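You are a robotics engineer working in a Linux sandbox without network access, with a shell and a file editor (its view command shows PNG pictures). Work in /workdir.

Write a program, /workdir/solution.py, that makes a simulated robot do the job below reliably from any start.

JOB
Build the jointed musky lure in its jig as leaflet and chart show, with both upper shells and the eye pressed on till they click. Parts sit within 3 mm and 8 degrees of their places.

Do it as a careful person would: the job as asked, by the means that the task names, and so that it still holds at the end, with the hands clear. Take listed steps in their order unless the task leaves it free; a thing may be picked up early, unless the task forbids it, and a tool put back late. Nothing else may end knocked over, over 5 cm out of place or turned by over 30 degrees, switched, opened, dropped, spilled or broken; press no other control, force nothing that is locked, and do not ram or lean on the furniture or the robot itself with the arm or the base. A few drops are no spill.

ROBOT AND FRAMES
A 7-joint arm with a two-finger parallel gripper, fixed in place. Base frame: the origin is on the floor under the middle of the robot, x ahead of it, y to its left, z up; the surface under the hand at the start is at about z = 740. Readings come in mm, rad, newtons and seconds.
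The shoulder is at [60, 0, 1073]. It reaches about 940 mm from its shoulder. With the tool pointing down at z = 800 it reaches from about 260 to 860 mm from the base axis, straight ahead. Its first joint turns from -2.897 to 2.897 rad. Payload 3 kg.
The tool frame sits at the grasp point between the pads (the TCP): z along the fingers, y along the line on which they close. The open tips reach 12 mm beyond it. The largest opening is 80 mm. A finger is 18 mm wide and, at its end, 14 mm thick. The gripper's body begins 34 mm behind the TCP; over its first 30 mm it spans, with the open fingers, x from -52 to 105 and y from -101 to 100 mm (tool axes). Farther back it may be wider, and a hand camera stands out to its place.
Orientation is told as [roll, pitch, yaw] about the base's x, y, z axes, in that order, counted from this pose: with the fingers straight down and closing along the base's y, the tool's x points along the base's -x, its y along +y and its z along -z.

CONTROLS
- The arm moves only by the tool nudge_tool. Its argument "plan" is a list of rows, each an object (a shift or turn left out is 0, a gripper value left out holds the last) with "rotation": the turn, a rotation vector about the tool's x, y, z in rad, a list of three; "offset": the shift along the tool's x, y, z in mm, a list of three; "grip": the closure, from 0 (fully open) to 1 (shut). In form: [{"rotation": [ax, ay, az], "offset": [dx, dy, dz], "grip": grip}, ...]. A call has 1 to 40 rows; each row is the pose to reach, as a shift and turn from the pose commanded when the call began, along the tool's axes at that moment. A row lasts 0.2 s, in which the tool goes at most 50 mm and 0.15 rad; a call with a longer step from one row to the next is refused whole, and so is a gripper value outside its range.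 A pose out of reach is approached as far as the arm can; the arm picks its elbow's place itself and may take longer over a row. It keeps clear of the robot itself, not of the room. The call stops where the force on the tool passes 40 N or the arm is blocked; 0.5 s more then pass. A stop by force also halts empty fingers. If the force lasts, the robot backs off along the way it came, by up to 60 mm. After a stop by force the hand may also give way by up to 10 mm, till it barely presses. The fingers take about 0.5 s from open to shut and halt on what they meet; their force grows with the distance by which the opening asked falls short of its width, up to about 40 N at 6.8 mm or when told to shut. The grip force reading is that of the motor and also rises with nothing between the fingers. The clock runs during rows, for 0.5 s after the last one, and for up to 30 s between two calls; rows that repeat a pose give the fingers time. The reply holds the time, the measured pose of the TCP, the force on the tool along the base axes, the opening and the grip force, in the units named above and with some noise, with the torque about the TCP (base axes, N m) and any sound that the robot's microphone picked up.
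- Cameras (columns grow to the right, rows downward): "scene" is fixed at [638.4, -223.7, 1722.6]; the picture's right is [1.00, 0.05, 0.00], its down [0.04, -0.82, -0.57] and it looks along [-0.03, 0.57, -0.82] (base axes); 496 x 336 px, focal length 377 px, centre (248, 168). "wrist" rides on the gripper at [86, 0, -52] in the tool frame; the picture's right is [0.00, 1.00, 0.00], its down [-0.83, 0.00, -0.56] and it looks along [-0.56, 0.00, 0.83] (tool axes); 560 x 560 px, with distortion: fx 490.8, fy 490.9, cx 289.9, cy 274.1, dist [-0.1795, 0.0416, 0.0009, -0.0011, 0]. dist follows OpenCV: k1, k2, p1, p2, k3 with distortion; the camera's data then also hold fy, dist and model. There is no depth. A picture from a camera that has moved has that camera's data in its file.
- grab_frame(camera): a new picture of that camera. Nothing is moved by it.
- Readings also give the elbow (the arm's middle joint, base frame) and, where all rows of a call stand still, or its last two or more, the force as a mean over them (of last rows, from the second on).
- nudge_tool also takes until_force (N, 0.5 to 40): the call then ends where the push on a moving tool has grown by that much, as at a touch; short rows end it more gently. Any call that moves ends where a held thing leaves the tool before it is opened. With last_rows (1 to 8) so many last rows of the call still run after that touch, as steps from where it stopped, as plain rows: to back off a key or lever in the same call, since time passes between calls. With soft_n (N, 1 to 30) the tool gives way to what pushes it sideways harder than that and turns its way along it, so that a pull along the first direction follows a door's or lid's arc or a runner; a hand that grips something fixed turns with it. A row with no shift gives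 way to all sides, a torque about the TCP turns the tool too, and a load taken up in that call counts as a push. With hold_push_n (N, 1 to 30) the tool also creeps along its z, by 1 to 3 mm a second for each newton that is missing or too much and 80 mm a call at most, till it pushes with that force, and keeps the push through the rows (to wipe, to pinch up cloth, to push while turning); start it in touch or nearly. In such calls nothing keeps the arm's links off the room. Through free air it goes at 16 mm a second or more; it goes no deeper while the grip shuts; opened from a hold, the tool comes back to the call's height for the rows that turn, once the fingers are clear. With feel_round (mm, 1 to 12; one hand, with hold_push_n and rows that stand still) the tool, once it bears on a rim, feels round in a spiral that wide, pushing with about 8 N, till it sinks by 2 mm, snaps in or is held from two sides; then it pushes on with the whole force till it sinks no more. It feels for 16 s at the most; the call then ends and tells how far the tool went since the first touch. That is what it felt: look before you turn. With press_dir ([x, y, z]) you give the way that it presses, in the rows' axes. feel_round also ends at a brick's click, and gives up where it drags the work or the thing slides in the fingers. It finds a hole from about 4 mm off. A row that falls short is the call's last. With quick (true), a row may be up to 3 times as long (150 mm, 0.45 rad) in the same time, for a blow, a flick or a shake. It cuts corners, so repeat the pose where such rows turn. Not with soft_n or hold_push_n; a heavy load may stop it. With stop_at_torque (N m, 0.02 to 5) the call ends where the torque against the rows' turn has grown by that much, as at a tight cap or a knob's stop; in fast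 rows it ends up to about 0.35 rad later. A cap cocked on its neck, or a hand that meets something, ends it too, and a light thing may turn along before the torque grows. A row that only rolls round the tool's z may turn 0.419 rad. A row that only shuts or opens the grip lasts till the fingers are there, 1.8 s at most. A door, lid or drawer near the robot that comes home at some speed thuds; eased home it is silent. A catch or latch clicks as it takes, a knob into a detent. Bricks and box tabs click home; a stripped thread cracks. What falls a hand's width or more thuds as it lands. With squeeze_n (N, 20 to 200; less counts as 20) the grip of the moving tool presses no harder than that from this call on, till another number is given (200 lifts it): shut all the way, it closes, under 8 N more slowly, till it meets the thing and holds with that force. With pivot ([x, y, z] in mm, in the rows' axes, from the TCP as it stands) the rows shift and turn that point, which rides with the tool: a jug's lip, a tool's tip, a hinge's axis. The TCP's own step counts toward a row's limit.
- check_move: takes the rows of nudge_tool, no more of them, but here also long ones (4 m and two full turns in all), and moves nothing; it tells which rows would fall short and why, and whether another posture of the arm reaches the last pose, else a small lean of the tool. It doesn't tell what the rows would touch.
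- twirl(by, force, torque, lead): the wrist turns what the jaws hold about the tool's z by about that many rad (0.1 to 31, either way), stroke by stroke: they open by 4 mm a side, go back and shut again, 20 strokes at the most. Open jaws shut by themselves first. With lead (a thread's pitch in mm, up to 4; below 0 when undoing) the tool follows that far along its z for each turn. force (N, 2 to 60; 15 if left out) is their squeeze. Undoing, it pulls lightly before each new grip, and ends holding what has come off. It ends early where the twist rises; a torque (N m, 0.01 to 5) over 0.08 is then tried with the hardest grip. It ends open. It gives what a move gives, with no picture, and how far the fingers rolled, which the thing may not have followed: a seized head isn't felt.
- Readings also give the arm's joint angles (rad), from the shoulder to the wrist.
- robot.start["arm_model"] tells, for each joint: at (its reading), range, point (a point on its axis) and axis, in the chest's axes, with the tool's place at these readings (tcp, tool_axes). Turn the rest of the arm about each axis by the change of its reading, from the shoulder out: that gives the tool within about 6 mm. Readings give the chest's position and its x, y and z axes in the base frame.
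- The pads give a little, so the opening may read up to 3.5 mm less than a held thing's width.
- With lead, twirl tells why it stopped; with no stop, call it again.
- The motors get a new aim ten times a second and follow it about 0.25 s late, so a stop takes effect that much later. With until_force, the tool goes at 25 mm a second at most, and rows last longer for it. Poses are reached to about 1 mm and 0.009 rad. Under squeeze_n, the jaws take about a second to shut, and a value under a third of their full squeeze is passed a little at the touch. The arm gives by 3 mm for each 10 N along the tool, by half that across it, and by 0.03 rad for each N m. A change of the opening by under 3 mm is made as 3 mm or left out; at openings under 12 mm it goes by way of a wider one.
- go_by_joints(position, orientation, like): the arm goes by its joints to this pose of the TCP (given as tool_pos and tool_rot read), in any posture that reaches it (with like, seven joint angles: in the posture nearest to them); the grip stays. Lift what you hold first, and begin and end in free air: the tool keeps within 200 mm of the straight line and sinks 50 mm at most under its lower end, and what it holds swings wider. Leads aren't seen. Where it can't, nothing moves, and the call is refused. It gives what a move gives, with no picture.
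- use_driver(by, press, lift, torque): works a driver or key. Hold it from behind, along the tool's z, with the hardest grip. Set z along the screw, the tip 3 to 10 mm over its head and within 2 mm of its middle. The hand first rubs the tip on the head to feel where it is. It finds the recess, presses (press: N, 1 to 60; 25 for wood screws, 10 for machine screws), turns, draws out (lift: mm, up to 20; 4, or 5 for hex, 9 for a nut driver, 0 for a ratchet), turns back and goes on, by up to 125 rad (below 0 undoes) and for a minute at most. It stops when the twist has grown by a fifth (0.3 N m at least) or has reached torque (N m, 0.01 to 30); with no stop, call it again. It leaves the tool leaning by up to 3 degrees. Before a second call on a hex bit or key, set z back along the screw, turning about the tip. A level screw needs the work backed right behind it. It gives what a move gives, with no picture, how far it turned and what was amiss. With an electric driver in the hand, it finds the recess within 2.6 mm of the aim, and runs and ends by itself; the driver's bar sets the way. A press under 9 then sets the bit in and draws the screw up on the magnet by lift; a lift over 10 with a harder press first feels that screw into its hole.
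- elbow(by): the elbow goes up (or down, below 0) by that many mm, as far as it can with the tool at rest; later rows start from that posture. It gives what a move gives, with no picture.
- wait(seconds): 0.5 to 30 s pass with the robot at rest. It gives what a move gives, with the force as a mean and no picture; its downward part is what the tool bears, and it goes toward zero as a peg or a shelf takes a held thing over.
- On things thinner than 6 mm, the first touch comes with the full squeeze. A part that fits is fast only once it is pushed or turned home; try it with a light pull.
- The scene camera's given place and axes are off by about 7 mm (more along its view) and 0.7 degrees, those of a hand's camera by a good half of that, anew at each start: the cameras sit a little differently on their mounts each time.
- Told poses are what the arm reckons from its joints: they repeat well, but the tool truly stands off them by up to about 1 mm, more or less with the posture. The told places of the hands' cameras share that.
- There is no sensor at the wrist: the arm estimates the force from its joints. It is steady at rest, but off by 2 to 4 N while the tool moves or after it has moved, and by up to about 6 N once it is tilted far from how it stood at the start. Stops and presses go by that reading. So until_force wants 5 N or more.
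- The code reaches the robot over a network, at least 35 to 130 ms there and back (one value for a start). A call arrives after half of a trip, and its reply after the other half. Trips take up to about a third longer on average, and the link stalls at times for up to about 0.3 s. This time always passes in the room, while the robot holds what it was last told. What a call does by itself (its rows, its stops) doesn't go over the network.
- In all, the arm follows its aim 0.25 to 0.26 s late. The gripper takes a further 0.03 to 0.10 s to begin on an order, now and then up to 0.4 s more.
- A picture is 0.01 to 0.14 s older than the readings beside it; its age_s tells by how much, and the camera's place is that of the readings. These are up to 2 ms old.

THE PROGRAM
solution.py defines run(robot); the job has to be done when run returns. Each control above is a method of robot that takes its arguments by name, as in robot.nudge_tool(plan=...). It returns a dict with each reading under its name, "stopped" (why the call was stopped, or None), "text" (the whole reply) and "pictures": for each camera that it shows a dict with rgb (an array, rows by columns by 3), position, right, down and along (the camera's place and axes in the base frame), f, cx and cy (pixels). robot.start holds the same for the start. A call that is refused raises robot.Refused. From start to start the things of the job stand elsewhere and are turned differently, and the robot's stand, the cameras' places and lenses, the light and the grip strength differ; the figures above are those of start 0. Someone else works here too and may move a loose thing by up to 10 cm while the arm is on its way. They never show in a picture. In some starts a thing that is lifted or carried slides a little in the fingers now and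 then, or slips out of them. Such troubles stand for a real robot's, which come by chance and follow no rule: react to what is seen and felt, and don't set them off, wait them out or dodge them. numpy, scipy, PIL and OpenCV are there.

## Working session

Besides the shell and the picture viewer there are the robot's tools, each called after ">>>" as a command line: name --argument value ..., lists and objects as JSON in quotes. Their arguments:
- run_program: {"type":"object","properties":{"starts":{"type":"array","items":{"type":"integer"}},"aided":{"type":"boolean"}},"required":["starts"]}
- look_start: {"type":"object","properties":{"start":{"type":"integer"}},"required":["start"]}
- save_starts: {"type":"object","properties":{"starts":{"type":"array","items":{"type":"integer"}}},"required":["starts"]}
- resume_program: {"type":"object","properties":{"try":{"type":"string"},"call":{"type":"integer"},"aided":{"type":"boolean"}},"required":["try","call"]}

Start 0 reads:
clock: 0.0
tool_pos: [428.6, -21.6, 1077.8]
tool_rot: [0.0, 0.0, 0.0]
ft_force: [0.0, 0.0, 0.0]
moment: [0.0, 0.0, 0.0]
gripper_width: 80.0
grip_force: 0.0
joint angles: [-0.042, -0.564, -0.016, 2.601, -0.01, 1.103, -0.051]
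elbow: [-39.0, 2.9, 1384.0]
chest position: [-0.1, -0.1, 1073.1]
chest axes: [[1.0, 0.0, 0.0], [0.0, 1.0, 0.0], [0.0, 0.0, 1.0]]
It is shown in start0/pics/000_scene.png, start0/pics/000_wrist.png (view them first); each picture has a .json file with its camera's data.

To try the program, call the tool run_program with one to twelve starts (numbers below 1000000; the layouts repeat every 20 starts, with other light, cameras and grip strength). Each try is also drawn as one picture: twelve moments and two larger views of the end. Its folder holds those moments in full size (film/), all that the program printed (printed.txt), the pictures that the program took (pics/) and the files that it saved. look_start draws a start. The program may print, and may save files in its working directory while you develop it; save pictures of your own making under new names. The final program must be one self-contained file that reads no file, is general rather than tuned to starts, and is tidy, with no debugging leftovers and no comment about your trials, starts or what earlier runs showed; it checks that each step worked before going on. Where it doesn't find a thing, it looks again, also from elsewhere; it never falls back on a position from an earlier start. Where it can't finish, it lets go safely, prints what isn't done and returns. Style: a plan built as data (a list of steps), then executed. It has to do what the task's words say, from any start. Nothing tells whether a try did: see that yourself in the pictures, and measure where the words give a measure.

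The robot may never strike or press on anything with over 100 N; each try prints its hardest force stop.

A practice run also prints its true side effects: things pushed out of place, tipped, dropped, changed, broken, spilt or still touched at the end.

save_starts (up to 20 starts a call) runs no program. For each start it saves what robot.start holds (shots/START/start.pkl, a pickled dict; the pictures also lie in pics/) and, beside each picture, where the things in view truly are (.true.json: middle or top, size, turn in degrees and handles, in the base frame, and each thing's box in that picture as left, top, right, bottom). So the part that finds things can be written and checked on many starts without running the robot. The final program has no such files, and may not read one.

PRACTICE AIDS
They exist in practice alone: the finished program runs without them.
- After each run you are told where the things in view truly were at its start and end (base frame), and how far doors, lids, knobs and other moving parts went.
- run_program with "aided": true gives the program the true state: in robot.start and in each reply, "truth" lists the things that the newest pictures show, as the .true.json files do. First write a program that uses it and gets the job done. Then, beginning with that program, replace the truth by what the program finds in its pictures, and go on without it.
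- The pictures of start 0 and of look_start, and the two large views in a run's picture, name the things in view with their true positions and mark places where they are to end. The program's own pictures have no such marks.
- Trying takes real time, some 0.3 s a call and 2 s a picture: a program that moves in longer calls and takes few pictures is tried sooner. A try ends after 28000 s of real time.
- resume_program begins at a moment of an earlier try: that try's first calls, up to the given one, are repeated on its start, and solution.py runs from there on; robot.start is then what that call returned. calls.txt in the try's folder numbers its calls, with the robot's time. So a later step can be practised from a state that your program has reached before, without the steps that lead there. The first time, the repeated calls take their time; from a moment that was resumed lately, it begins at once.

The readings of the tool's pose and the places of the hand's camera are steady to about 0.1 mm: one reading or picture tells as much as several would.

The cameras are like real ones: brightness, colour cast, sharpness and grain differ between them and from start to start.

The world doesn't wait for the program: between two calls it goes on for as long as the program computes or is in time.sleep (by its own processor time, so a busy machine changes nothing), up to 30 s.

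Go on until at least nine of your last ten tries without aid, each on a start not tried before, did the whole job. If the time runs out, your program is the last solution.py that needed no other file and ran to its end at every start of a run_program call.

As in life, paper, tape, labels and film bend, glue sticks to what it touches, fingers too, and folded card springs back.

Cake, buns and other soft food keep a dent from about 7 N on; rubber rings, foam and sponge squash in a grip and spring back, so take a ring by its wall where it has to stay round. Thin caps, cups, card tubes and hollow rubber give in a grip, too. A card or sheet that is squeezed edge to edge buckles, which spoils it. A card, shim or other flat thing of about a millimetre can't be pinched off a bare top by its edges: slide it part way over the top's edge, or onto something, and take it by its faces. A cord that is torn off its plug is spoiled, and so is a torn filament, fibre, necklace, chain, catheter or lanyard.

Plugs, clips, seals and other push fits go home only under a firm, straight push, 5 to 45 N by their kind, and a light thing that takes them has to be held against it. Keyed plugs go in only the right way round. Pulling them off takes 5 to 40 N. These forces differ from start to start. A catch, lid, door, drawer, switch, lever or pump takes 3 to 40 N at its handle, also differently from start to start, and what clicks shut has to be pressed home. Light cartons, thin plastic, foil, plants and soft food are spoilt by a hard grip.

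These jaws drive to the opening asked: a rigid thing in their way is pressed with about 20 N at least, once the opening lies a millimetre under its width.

```bash
cd /workdir; ls -laR . | head -60; cat start0/pics/*.json; nproc; free -g; python3 -c "import numpy, scipy, cv2, PIL; print(numpy.__version__, scipy.__version__, cv2.__version__, PIL.__version__)"; python3 --version
```

```text
.:
total 16
drwxr-xr-x  4 agent agent 4096 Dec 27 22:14 .
drwxr-xr-x 22 root  root  4096 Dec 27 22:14 ..
drwxr-xr-x  2 agent agent 4096 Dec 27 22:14 pics
drwxr-xr-x  3 agent agent 4096 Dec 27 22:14 start0

./pics:
total 8
drwxr-xr-x 2 agent agent 4096 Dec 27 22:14 .
drwxr-xr-x 4 agent agent 4096 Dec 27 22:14 ..

./start0:
total 12
drwxr-xr-x 3 agent agent 4096 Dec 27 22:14 .
drwxr-xr-x 4 agent agent 4096 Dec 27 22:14 ..
drwxr-xr-x 2 agent agent 4096 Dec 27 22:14 pics

./start0/pics:
total 660
drwxr-xr-x 2 agent agent   4096 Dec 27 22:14 .
drwxr-xr-x 3 agent agent   4096 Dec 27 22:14 ..
-rw-r--r-- 1 agent agent    195 Jan  1  1970 000_scene.json
-rw-r--r-- 1 agent agent 253116 Jan  1  1970 000_scene.png
-rw-r--r-- 1 agent agent    269 Jan  1  1970 000_wrist.json
-rw-r--r-- 1 agent agent 405420 Jan  1  1970 000_wrist.png
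{"position": [638.4, -223.7, 1722.6], "right": [0.9987, 0.0513, 0.0], "down": [0.042, -0.8191, -0.5721], "along": [-0.0293, 0.5713, -0.8202], "f": 377.4, "cx": 248.0, "cy": 168.0, "age_s": 0.058}{"position": [341.5, -21.0, 1130.3], "right": [-0.0003, 1.0, 0.0005], "down": [0.8277, 0.0, 0.5611], "along": [0.5611, 0.0006, -0.8277], "f": 490.8, "cx": 289.9, "cy": 274.1, "fy": 490.9, "dist": [-0.1795, 0.0416, 0.0009, -0.0011, 0], "model": "radial", "age_s": 0.045}2
               total        used        free      shared  buff/cache   available
Mem:               3           0           3           0           0           3
Swap:              0           0           0
2.3.5 1.16.1 4.12.0 12.3.0
Python 3.13.15
```

View /workdir/start0/pics/000_scene.png

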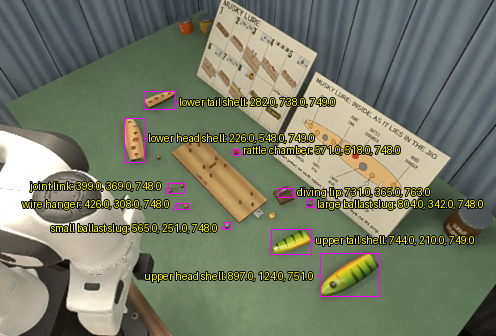

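View /workdir/start0/pics/000_wrist.png

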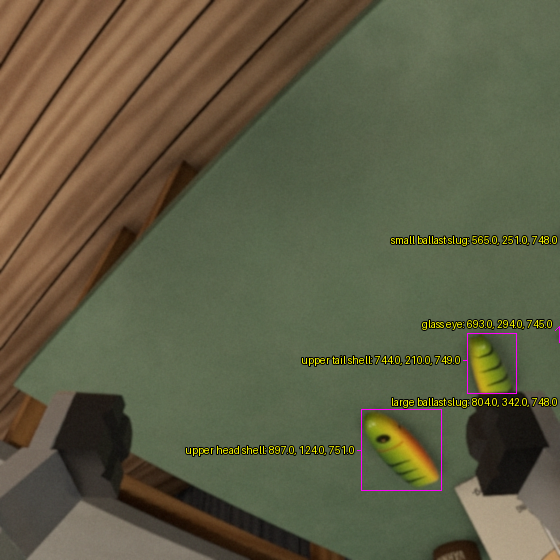

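>>> save_starts --starts '[0,1,2,3,4,5,6,7,8,9,10,11,12,13,14,15,16,17,18,19]'

```text
shots/0: start.pkl, pics/000_scene.true.json, pics/000_wrist.true.json
shots/1: start.pkl, pics/000_scene.true.json, pics/000_wrist.true.json
shots/2: start.pkl, pics/000_scene.true.json, pics/000_wrist.true.json
shots/3: start.pkl, pics/000_scene.true.json, pics/000_wrist.true.json
shots/4: start.pkl, pics/000_scene.true.json, pics/000_wrist.true.json
shots/5: start.pkl, pics/000_scene.true.json, pics/000_wrist.true.json
shots/6: start.pkl, pics/000_scene.true.json, pics/000_wrist.true.json
shots/7: start.pkl, pics/000_scene.true.json, pics/000_wrist.true.json
shots/8: start.pkl, pics/000_scene.true.json, pics/000_wrist.true.json
shots/9: start.pkl, pics/000_scene.true.json, pics/000_wrist.true.json
shots/10: start.pkl, pics/000_scene.true.json, pics/000_wrist.true.json
shots/11: start.pkl, pics/000_scene.true.json, pics/000_wrist.true.json
shots/12: start.pkl, pics/000_scene.true.json, pics/000_wrist.true.json
shots/13: start.pkl, pics/000_scene.true.json, pics/000_wrist.true.json
shots/14: start.pkl, pics/000_scene.true.json, pics/000_wrist.true.json
shots/15: start.pkl, pics/000_scene.true.json, pics/000_wrist.true.json
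shots/16: start.pkl, pics/000_scene.true.json, pics/000_wrist.true.json
shots/17: start.pkl, pics/000_scene.true.json, pics/000_wrist.true.json
shots/18: start.pkl, pics/000_scene.true.json, pics/000_wrist.true.json
shots/19: start.pkl, pics/000_scene.true.json, pics/000_wrist.true.json
```

```bash
cd /workdir; ls -R shots/0; cat shots/0/pics/000_scene.true.json; echo; cat shots/0/pics/000_wrist.true.json; echo; python3 -c "
import pickle
d=pickle.load(open('shots/0/start.pkl','rb'))
for k,v in d.items():
    if k=='pictures':
        for c,p in v.items(): print(c,{a:(b if a!='rgb' else b.shape) for a,b in p.items()})
    else: print(k,repr(v))
"
```

```text
shots/0:
pics
start.pkl

shots/0/pics:
000_scene.json
000_scene.png
000_scene.true.json
000_wrist.json
000_wrist.png
000_wrist.true.json
{"time_s": 0.0, "things": [{"name": "lower head shell", "centre": [226.0, 548.0, 749.0], "size": [180.0, 54.0, 18.0], "yaw": 112.0, "tilt": 0, "foot_top_z": [740.0, 758.0], "box": [124, 118, 144, 162]}, {"name": "lower tail shell", "centre": [282.0, 738.0, 749.0], "size": [110.0, 41.0, 18.0], "yaw": -143.0, "tilt": 0, "foot_top_z": [740.0, 758.0], "box": [144, 91, 175, 109]}, {"name": "wire hanger", "centre": [426.0, 308.0, 748.0], "size": [37.0, 12.0, 16.0], "yaw": -179.0, "tilt": 0, "foot_top_z": [740.0, 756.0], "box": [176, 203, 188, 209]}, {"name": "joint link", "centre": [399.0, 369.0, 748.0], "size": [50.0, 12.0, 16.0], "yaw": 31.0, "tilt": 0, "foot_top_z": [740.0, 756.0], "box": [168, 183, 184, 193]}, {"name": "large ballast slug", "centre": [804.0, 342.0, 748.0], "size": [20.0, 20.0, 16.0], "yaw": -142.0, "tilt": 0, "foot_top_z": [740.0, 756.0], "box": [306, 199, 313, 207]}, {"name": "small ballast slug", "centre": [565.0, 251.0, 748.0], "size": [15.0, 15.0, 16.0], "yaw":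 121.0, "tilt": 0, "foot_top_z": [740.0, 756.0], "box": [224, 222, 230, 229]}, {"name": "rattle chamber", "centre": [571.0, 518.0, 748.0], "size": [17.0, 17.0, 16.0], "yaw": -151.0, "tilt": 0, "foot_top_z": [740.0, 756.0], "box": [233, 149, 239, 155]}, {"name": "diving lip", "centre": [731.0, 365.0, 763.0], "size": [4.0, 48.0, 36.0], "yaw": -62.0, "tilt": 0, "foot_top_z": [745.0, 781.0], "box": [278, 188, 293, 197]}, {"name": "upper head shell", "centre": [897.0, 124.0, 751.0], "size": [180.0, 54.0, 22.0], "yaw": -146.0, "tilt": 0, "foot_top_z": [740.0, 762.0], "box": [320, 253, 379, 296]}, {"name": "upper tail shell", "centre": [744.0, 210.0, 749.0], "size": [110.0, 41.0, 18.0], "yaw": 29.0, "tilt": 0, "foot_top_z": [740.0, 758.0], "box": [271, 229, 311, 254]}, {"name": "glass eye", "centre": [693.0, 294.0, 745.0], "size": [15.0, 15.0, 11.0], "yaw": 48.0, "tilt": 0, "foot_top_z": [740.0, 751.0]}]}
{"time_s": 0.0, "things": [{"name": "lower head shell", "centre": [226.0, 548.0, 749.0], "size": [180.0, 54.0, 18.0], "yaw": 112.0, "tilt": 0, "foot_top_z": [740.0, 758.0]}, {"name": "lower tail shell", "centre": [282.0, 738.0, 749.0], "size": [110.0, 41.0, 18.0], "yaw": -143.0, "tilt": 0, "foot_top_z": [740.0, 758.0]}, {"name": "wire hanger", "centre": [426.0, 308.0, 748.0], "size": [37.0, 12.0, 16.0], "yaw": -179.0, "tilt": 0, "foot_top_z": [740.0, 756.0]}, {"name": "joint link", "centre": [399.0, 369.0, 748.0], "size": [50.0, 12.0, 16.0], "yaw": 31.0, "tilt": 0, "foot_top_z": [740.0, 756.0]}, {"name": "large ballast slug", "centre": [804.0, 342.0, 748.0], "size": [20.0, 20.0, 16.0], "yaw": -142.0, "tilt": 0, "foot_top_z": [740.0, 756.0], "box": [563, 390, 583, 410]}, {"name": "small ballast slug", "centre": [565.0, 251.0, 748.0], "size": [15.0, 15.0, 16.0], "yaw": 121.0, "tilt":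 0, "foot_top_z": [740.0, 756.0], "box": [560, 228, 581, 249]}, {"name": "rattle chamber", "centre": [571.0, 518.0, 748.0], "size": [17.0, 17.0, 16.0], "yaw": -151.0, "tilt": 0, "foot_top_z": [740.0, 756.0]}, {"name": "diving lip", "centre": [731.0, 365.0, 763.0], "size": [4.0, 48.0, 36.0], "yaw": -62.0, "tilt": 0, "foot_top_z": [745.0, 781.0]}, {"name": "upper head shell", "centre": [897.0, 124.0, 751.0], "size": [180.0, 54.0, 22.0], "yaw": -146.0, "tilt": 0, "foot_top_z": [740.0, 762.0], "box": [361, 409, 441, 490]}, {"name": "upper tail shell", "centre": [744.0, 210.0, 749.0], "size": [110.0, 41.0, 18.0], "yaw": 29.0, "tilt": 0, "foot_top_z": [740.0, 758.0], "box": [467, 333, 516, 393]}, {"name": "glass eye", "centre": [693.0, 294.0, 745.0], "size": [15.0, 15.0, 11.0], "yaw": 48.0, "tilt": 0, "foot_top_z": [740.0, 751.0], "box": [559, 326, 574, 342]}]}
stopped None
text 'clock: 0.0\ntool_pos: [428.6, -21.6, 1077.8]\ntool_rot: [0.0, 0.0, 0.0]\nft_force: [0.0, 0.0, 0.0]\nmoment: [0.0, 0.0, 0.0]\ngripper_width: 80.0\ngrip_force: 0.0\njoint angles: [-0.042, -0.564, -0.016, 2.601, -0.01, 1.103, -0.051]\nelbow: [-39.0, 2.9, 1384.0]\nchest position: [-0.1, -0.1, 1073.1]\nchest axes: [[1.0, 0.0, 0.0], [0.0, 1.0, 0.0], [0.0, 0.0, 1.0]]'
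clock 0.0
tool_pos [428.6, -21.6, 1077.8]
tool_rot [0.0, 0.0, 0.0]
ft_force [0.0, 0.0, 0.0]
moment [0.0, 0.0, 0.0]
gripper_width 80.0
grip_force 0.0
joint angles [-0.042, -0.564, -0.016, 2.601, -0.01, 1.103, -0.051]
elbow [-39.0, 2.9, 1384.0]
chest position [-0.1, -0.1, 1073.1]
chest axes [[1.0, 0.0, 0.0], [0.0, 1.0, 0.0], [0.0, 0.0, 1.0]]
scene {'position': array([ 638.4, -223.7, 1722.6]), 'right': array([0.9987, 0.0513, 0.    ]), 'down': array([ 0.042 , -0.8191, -0.5721]), 'along': array([-0.0293,  0.5713, -0.8202]), 'f': 377.4, 'cx': 248.0, 'cy': 168.0, 'age_s': 0.058, 'rgb': (336, 496, 3)}
wrist {'position': array([ 341.5,  -21. , 1130.3]), 'right': array([-3.e-04,  1.e+00,  5.e-04]), 'down': array([0.8277, 0.    , 0.5611]), 'along': array([ 5.611e-01,  6.000e-04, -8.277e-01]), 'f': 490.8, 'cx': 289.9, 'cy': 274.1, 'fy': 490.9, 'dist': array([-0.1795,  0.0416,  0.0009, -0.0011,  0.    ]), 'model': 'radial', 'age_s': 0.045, 'rgb': (560, 560, 3)}
arm_model {'at': [-0.04102, -0.56304, -0.01588, 2.60106, -0.00977, 1.10287, -0.05009], 'range': [[-2.86234, 2.86234], [-1.72788, 1.72788], [-2.86234, 2.86234], [0.10472, 3.03687], [-2.86234, 2.86234], [-0.57596, 3.12414], [-3.64774, 2.07694]], 'point': [[60.0, 0.0, 0.0], [60.0, 0.0, 0.0], [-108.5, 6.9, 267.2], [-38.9, 2.8, 311.3], [340.6, -17.1, 211.9], [340.6, -17.1, 211.9], [428.5, -21.5, 104.9]], 'axis': [[0.0, 0.0, 1.0], [0.041, 0.9992, 0.0], [-0.5333, 0.0219, 0.8457], [0.0544, 0.9985, 0.0085], [0.8916, -0.0448, -0.4506], [0.05, 0.9988, -0.0003], [0.0005, -0.0003, -1.0]], 'slides': [False, False, False, False, False, False, False], 'tcp': [428.6, -21.6, 4.9], 'tool_axes': [[-1.0, -0.0001, -0.0005], [-0.0001, 1.0, -0.0003], [0.0005, -0.0003, -1.0]]}
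```

```bash
cd /workdir; mkdir -p dev; cat > dev/mont.py <<'E'
import pickle, numpy as np, cv2
from PIL import Image
for g in range(0,20,6):
    ims=[]
    for s in range(g,min(g+6,20)):
        d=pickle.load(open(f'shots/{s}/start.pkl','rb'))
        im=cv2.resize(d['pictures']['scene']['rgb'],None,fx=1.6,fy=1.6,interpolation=cv2.INTER_CUBIC)
        im=cv2.resize(im,(794,538))
        cv2.putText(im,str(s),(10,30),0,1,(255,255,0),2)
        ims.append(im)
    while len(ims)<6: ims.append(np.zeros_like(ims[0]))
    Image.fromarray(np.vstack([np.hstack(ims[i:i+2]) for i in (0,2,4)])).save(f'dev/m{g}.png')
d=pickle.load(open(f'shots/0/start.pkl','rb'))
Image.fromarray(cv2.resize(d['pictures']['scene']['rgb'],None,fx=3,fy=3,interpolation=cv2.INTER_CUBIC)).save('dev/s0.png')
import json
for s in range(20):
    d=pickle.load(open(f'shots/{s}/start.pkl','rb'))
    t=json.load(open(f'shots/{s}/pics/000_scene.true.json'))
    print(s,d['tool_pos'],d['tool_rot'],d['pictures']['scene']['position'],d['pictures']['scene']['f'],d['pictures']['scene']['rgb'].shape, d['pictures']['wrist']['rgb'].shape, d['pictures']['wrist']['f'],d['chest position'])
    print('   ',[(x['name'][:9],*[int(v) for v in x['centre']],int(x['yaw'])) for x in t['things']])
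E
python3 dev/mont.py
```

```text
0 [428.6, -21.6, 1077.8] [0.0, 0.0, 0.0] [ 638.4 -223.7 1722.6] 377.4 (336, 496, 3) (560, 560, 3) 490.8 [-0.1, -0.1, 1073.1]
    [('lower hea', 226, 548, 749, 112), ('lower tai', 282, 738, 749, -143), ('wire hang', 426, 308, 748, -179), ('joint lin', 399, 369, 748, 31), ('large bal', 804, 342, 748, -142), ('small bal', 565, 251, 748, 121), ('rattle ch', 571, 518, 748, -151), ('diving li', 731, 365, 763, -62), ('upper hea', 897, 124, 751, -146), ('upper tai', 744, 210, 749, 29), ('glass eye', 693, 294, 745, 48)]
1 [481.3, 226.5, 1015.4] [0.0, 0.0, 0.0] [-211.8  378.1 1750.5] 389.0 (336, 496, 3) (560, 560, 3) 490.8 [0.0, -0.2, 1072.8]
    [('lower hea', 229, 395, 749, 66), ('lower tai', 374, 712, 749, 136), ('wire hang', 297, 603, 748, -66), ('wire hang', 121, 716, 748, -102), ('joint lin', 549, 608, 748, -39), ('large bal', 666, 227, 748, 22), ('small bal', 729, 295, 748, 23), ('rattle ch', 392, 384, 748, 5), ('upper hea', 407, 205, 751, 157), ('upper tai', 797, 336, 749, 101), ('glass eye', 576, 242, 745, -61), ('slotted b', 606, 525, 747, -77)]
2 [42.1, 483.7, 1072.7] [0.0, 0.0, 0.0] [ 382.3 -343.2 1604.9] 425.7 (336, 496, 3) (560, 560, 3) 490.8 [0.0, 0.2, 1072.9]
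    [('lower hea', 218, 577, 749, 30), ('lower tai', 364, 820, 749, 119), ('wire hang', 441, 395, 748, 9), ('wire hang', 314, 394, 748, -173), ('wire hang', 221, 692, 748, -108), ('wire hang', 402, 734, 748, 71), ('joint lin', 733, 451, 748, -30), ('large bal', 640, 272, 748, 42), ('small bal', 469, 326, 748, 15), ('rattle ch', 615, 530, 748, -50), ('diving li', 691, 512, 763, -61), ('upper hea', 727, 195, 751, -124), ('upper tai', 518, 236, 749, 68), ('glass eye', 737, 88, 745, 68)]
3 [537.6, 17.6, 1045.0] [0.0, 0.0, 0.002] [-445.3  644.8 1835. ] 461.6 (336, 496, 3) (560, 560, 3) 490.8 [0.0, 0.1, 1073.2]
    [('lower hea', 306, 426, 749, -15), ('lower tai', 230, 650, 749, -150), ('wire hang', 333, 623, 748, -42), ('wire hang', 361, 822, 748, 75), ('wire hang', 340, 735, 748, -70), ('joint lin', 299, 794, 748, -116), ('large bal', 424, 288, 748, -20), ('small bal', 607, 137, 748, 3), ('diving li', 719, 433, 763, -17), ('upper hea', 829, 259, 751, -56), ('upper tai', 725, 176, 749, -56)]
4 [434.5, 217.7, 1014.8] [0.0, 0.0, 0.0] [-370.9  444.  1579. ] 447.9 (336, 496, 3) (560, 560, 3) 490.8 [-0.1, 0.1, 1072.9]
    [('lower hea', 229, 414, 749, -29), ('lower tai', 396, 672, 749, 18), ('wire hang', 284, 789, 748, 140), ('wire hang', 376, 391, 748, 119), ('wire hang', 477, 612, 748, -112), ('wire hang', 220, 822, 748, 76), ('joint lin', 294, 697, 748, 156), ('large bal', 579, 577, 748, -93), ('small bal', 702, 306, 748, -56), ('rattle ch', 757, 383, 748, 31), ('diving li', 718, 456, 763, -33), ('upper hea', 690, 207, 751, 126), ('upper tai', 662, 98, 749, 122), ('glass eye', 761, 245, 745, 25)]
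5 [243.5, 353.9, 1026.3] [0.002, -0.002, 0.002] [ 562.5 -373.1 1535.9] 409.9 (336, 496, 3) (560, 560, 3) 490.8 [0.2, 0.1, 1073.1]
    [('lower hea', 313, 383, 749, -105), ('lower tai', 237, 660, 749, -69), ('joint lin', 156, 554, 748, -70), ('large bal', 518, 159, 748, -105), ('small bal', 478, 264, 748, -132), ('rattle ch', 456, 356, 748, -133), ('diving li', 624, 468, 763, -43), ('upper hea', 836, 272, 751, -31), ('upper tai', 507, 602, 749, 111), ('glass eye', 586, 565, 745, -131)]
6 [409.0, 114.3, 1089.6] [0.0, 0.0, 0.002] [-345.5  436.5 1512. ] 411.0 (336, 496, 3) (560, 560, 3) 490.8 [-0.1, -0.1, 1073.1]
    [('lower hea', 218, 437, 749, 104), ('lower tai', 226, 645, 749, 108), ('wire hang', 304, 681, 748, 12), ('wire hang', 296, 503, 748, 138), ('wire hang', 406, 660, 748, -27), ('wire hang', 336, 786, 748, -72), ('joint lin', 526, 619, 748, -118), ('large bal', 745, 281, 748, 101), ('small bal', 489, 580, 748, -149), ('rattle ch', 730, 323, 748, 45), ('diving li', 659, 466, 763, -75), ('upper hea', 565, 111, 751, 174), ('upper tai', 773, 80, 749, 31), ('glass eye', 838, 174, 745, -87)]
7 [362.6, 426.6, 1044.2] [0.0, 0.0, 0.0] [ 646.  -299.6 1462.1] 421.7 (336, 496, 3) (560, 560, 3) 490.8 [0.0, 0.1, 1073.0]
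    [('lower hea', 186, 701, 749, -45), ('lower tai', 88, 664, 749, -25), ('joint lin', 458, 647, 748, 82), ('large bal', 357, 450, 748, -21), ('small bal', 633, 355, 748, -178), ('rattle ch', 689, 328, 748, -34), ('diving li', 589, 572, 763, -61), ('upper hea', 490, 266, 751, 127), ('upper tai', 758, 227, 749, 113), ('glass eye', 525, 591, 745, -79), ('slotted b', 585, 570, 747, -61)]
8 [369.0, 421.6, 1016.0] [0.002, 0.0, 0.0] [ 821.6 -409.4 1397.8] 389.9 (336, 496, 3) (560, 560, 3) 490.8 [0.1, 0.0, 1073.0]
    [('lower hea', 278, 808, 749, -43), ('lower tai', 417, 713, 749, -41), ('wire hang', 261, 373, 748, 158), ('joint lin', 684, 476, 748, 135), ('large bal', 510, 639, 748, 153), ('small bal', 552, 234, 748, 112), ('rattle ch', 750, 242, 748, 83), ('diving li', 712, 376, 763, -47), ('upper hea', 656, 97, 751, 94), ('upper tai', 852, 151, 749, 172), ('glass eye', 814, 370, 745, -62), ('slotted b', 708, 372, 747, -47)]
9 [459.6, 40.6, 1045.6] [0.0, 0.0, 0.0] [-293.6  797.5 1376.3] 374.6 (336, 496, 3) (560, 560, 3) 490.8 [0.0, -0.2, 1073.2]
    [('lower hea', 207, 690, 749, -53), ('lower tai', 99, 568, 749, 71), ('wire hang', 196, 802, 748, 134), ('wire hang', 401, 678, 748, -135), ('wire hang', 522, 633, 748, -112), ('wire hang', 307, 749, 748, 90), ('joint lin', 356, 404, 748, 41), ('large bal', 570, 568, 748, -88), ('rattle ch', 551, 492, 748, -166), ('diving li', 644, 422, 763, -13), ('upper hea', 511, 145, 751, 109), ('upper tai', 773, 158, 749, 20)]
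10 [158.5, 511.5, 1063.4] [0.0, 0.0, 0.0] [ 645.6 -478.2 1386. ] 423.5 (336, 496, 3) (560, 560, 3) 490.8 [0.1, -0.1, 1072.9]
    [('lower hea', 292, 605, 749, -45), ('lower tai', 308, 783, 749, -111), ('wire hang', 456, 265, 748, 61), ('wire hang', 215, 709, 748, 123), ('wire hang', 474, 661, 748, -32), ('wire hang', 283, 518, 748, -107), ('joint lin', 485, 582, 748, -167), ('large bal', 672, 466, 748, 130), ('small bal', 770, 327, 748, 83), ('rattle ch', 517, 240, 748, -10), ('diving li', 766, 423, 763, -23), ('upper hea', 855, 213, 751, 141), ('upper tai', 650, 143, 749, 69), ('glass eye', 786, 128, 745, 162)]
11 [403.5, 270.1, 1020.8] [0.0, -0.002, 0.0] [ 593.6 -407.6 1398.3] 396.0 (336, 496, 3) (560, 560, 3) 490.8 [0.1, -0.1, 1072.9]
    [('lower hea', 282, 710, 749, 166), ('lower tai', 199, 424, 749, -110), ('wire hang', 418, 259, 748, -119), ('wire hang', 588, 463, 748, 85), ('wire hang', 346, 366, 748, -165), ('wire hang', 355, 441, 748, -178), ('joint lin', 500, 597, 748, 123), ('large bal', 532, 247, 748, -28), ('small bal', 724, 472, 748, 112), ('rattle ch', 571, 534, 748, 176), ('diving li', 664, 445, 763, -30), ('upper hea', 805, 271, 751, -35), ('upper tai', 638, 59, 749, 5), ('glass eye', 875, 163, 745, -164), ('slotted b', 661, 441, 747, -30)]
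12 [445.7, 301.9, 1040.2] [0.002, -0.002, 0.003] [ 555.2 -493.5 1451.1] 419.9 (336, 496, 3) (560, 560, 3) 490.8 [-0.1, 0.2, 1073.2]
    [('lower hea', 242, 570, 749, 45), ('lower tai', 380, 623, 749, -47), ('wire hang', 380, 531, 748, -18), ('joint lin', 515, 610, 748, 154), ('large bal', 421, 379, 748, 123), ('small bal', 830, 309, 748, 46), ('rattle ch', 615, 472, 748, 118), ('diving li', 754, 322, 763, -68), ('upper hea', 805, 101, 751, 178), ('upper tai', 577, 228, 749, 131), ('glass eye', 744, 200, 745, -147), ('slotted b', 749, 320, 747, -68)]
13 [285.1, 454.8, 1018.8] [0.0, 0.0, 0.0] [ 819.  -484.5 1431. ] 393.5 (336, 496, 3) (560, 560, 3) 490.8 [-0.1, -0.1, 1073.0]
    [('lower hea', 392, 248, 749, -168), ('lower tai', 344, 684, 749, 140), ('wire hang', 394, 568, 748, 99), ('wire hang', 561, 528, 748, 2), ('joint lin', 561, 599, 748, 135), ('large bal', 694, 215, 748, 74), ('small bal', 842, 60, 748, 30), ('rattle ch', 570, 267, 748, 127), ('diving li', 745, 427, 763, -8), ('upper hea', 661, 57, 751, 141), ('upper tai', 751, 129, 749, 43), ('glass eye', 582, 209, 745, -134)]
14 [534.7, -19.6, 999.0] [0.0, 0.0, 0.002] [-244.6  585.  1596.2] 408.9 (336, 496, 3) (560, 560, 3) 490.8 [-0.2, 0.2, 1072.9]
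    [('lower hea', 268, 620, 749, -44), ('lower tai', 331, 807, 749, -90), ('wire hang', 260, 453, 748, -72), ('wire hang', 512, 615, 748, -76), ('wire hang', 257, 746, 748, -169), ('wire hang', 385, 632, 748, 48), ('joint lin', 365, 311, 748, 29), ('large bal', 444, 255, 748, -152), ('small bal', 710, 229, 748, 81), ('rattle ch', 661, 165, 748, -142), ('diving li', 658, 441, 763, -29), ('upper hea', 507, 148, 751, 162), ('upper tai', 843, 147, 749, -81), ('glass eye', 671, 27, 745, 138)]
15 [187.2, 417.9, 1026.0] [-0.002, 0.0, -0.002] [ 671.6 -248.1 1591.3] 380.3 (336, 496, 3) (560, 560, 3) 490.8 [-0.1, 0.1, 1072.9]
    [('lower hea', 353, 372, 749, -23), ('lower tai', 249, 699, 749, 30), ('wire hang', 618, 481, 748, -83), ('wire hang', 328, 618, 748, 171), ('wire hang', 224, 519, 748, -67), ('joint lin', 489, 649, 748, 47), ('large bal', 512, 233, 748, 75), ('small bal', 710, 352, 748, -139), ('rattle ch', 486, 313, 748, 126), ('diving li', 679, 442, 763, -71), ('upper hea', 592, 118, 751, -135), ('upper tai', 776, 183, 749, 35), ('glass eye', 713, 248, 745, -175)]
16 [327.3, 361.0, 1081.9] [0.002, 0.0, 0.0] [ 511.6 -509.1 1479. ] 380.5 (336, 496, 3) (560, 560, 3) 490.8 [-0.2, -0.3, 1072.9]
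    [('lower hea', 243, 474, 749, -19), ('lower tai', 244, 745, 749, -126), ('wire hang', 634, 572, 748, -148), ('wire hang', 494, 557, 748, -105), ('wire hang', 543, 532, 748, -115), ('joint lin', 586, 477, 748, 144), ('large bal', 638, 498, 748, 116), ('small bal', 930, 153, 748, -10), ('rattle ch', 724, 223, 748, -6), ('diving li', 682, 430, 763, -63), ('upper hea', 629, 132, 751, 179), ('upper tai', 826, 184, 749, 12), ('glass eye', 752, -13, 745, 160)]
17 [430.2, 271.2, 992.7] [0.0, 0.0, 0.0] [-311.6  667.7 1427.8] 423.3 (336, 496, 3) (560, 560, 3) 490.8 [-0.1, 0.2, 1073.1]
    [('lower hea', 314, 569, 749, -45), ('lower tai', 453, 613, 749, -74), ('wire hang', 541, 650, 748, -12), ('wire hang', 268, 787, 748, 134), ('wire hang', 205, 469, 748, -59), ('wire hang', 389, 711, 748, 116), ('joint lin', 311, 340, 748, 92), ('large bal', 421, 316, 748, -122), ('small bal', 522, 276, 748, -4), ('rattle ch', 605, 526, 748, 123), ('diving li', 749, 359, 763, -26), ('upper hea', 754, -32, 751, 131), ('upper tai', 936, 125, 749, 118), ('glass eye', 464, 231, 745, 143), ('slotted b', 747, 355, 747, -26)]
18 [363.5, 321.6, 1084.0] [0.0, 0.0, 0.0] [ 585.4 -350.2 1556.8] 369.7 (336, 496, 3) (560, 560, 3) 490.8 [0.0, 0.1, 1073.0]
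    [('lower hea', 112, 501, 749, -105), ('lower tai', 314, 692, 749, 121), ('wire hang', 567, 463, 748, 131), ('joint lin', 394, 391, 748, -123), ('large bal', 490, 322, 748, 60), ('small bal', 557, 291, 748, 44), ('rattle ch', 592, 500, 748, -67), ('diving li', 661, 457, 763, -54), ('upper hea', 694, 209, 751, -43), ('upper tai', 737, 317, 749, -86), ('glass eye', 611, 117, 745, -160)]
19 [12.7, 557.1, 1012.4] [0.0, 0.0, 0.002] [ 866.8 -348.2 1411.9] 351.3 (336, 496, 3) (560, 560, 3) 490.8 [0.2, 0.0, 1073.0]
    [('lower hea', 197, 537, 749, 47), ('lower tai', 362, 721, 749, 43), ('wire hang', 119, 815, 748, -97), ('wire hang', 286, 808, 748, 5), ('wire hang', 199, 689, 748, 153), ('wire hang', 463, 575, 748, -10), ('joint lin', 380, 426, 748, -111), ('large bal', 837, 109, 748, 12), ('small bal', 735, 271, 748, 11), ('rattle ch', 501, 661, 748, -3), ('diving li', 650, 453, 763, -53), ('upper hea', 576, 177, 751, 145), ('upper tai', 776, 359, 749, 128), ('glass eye', 710, 411, 745, 134)]
```

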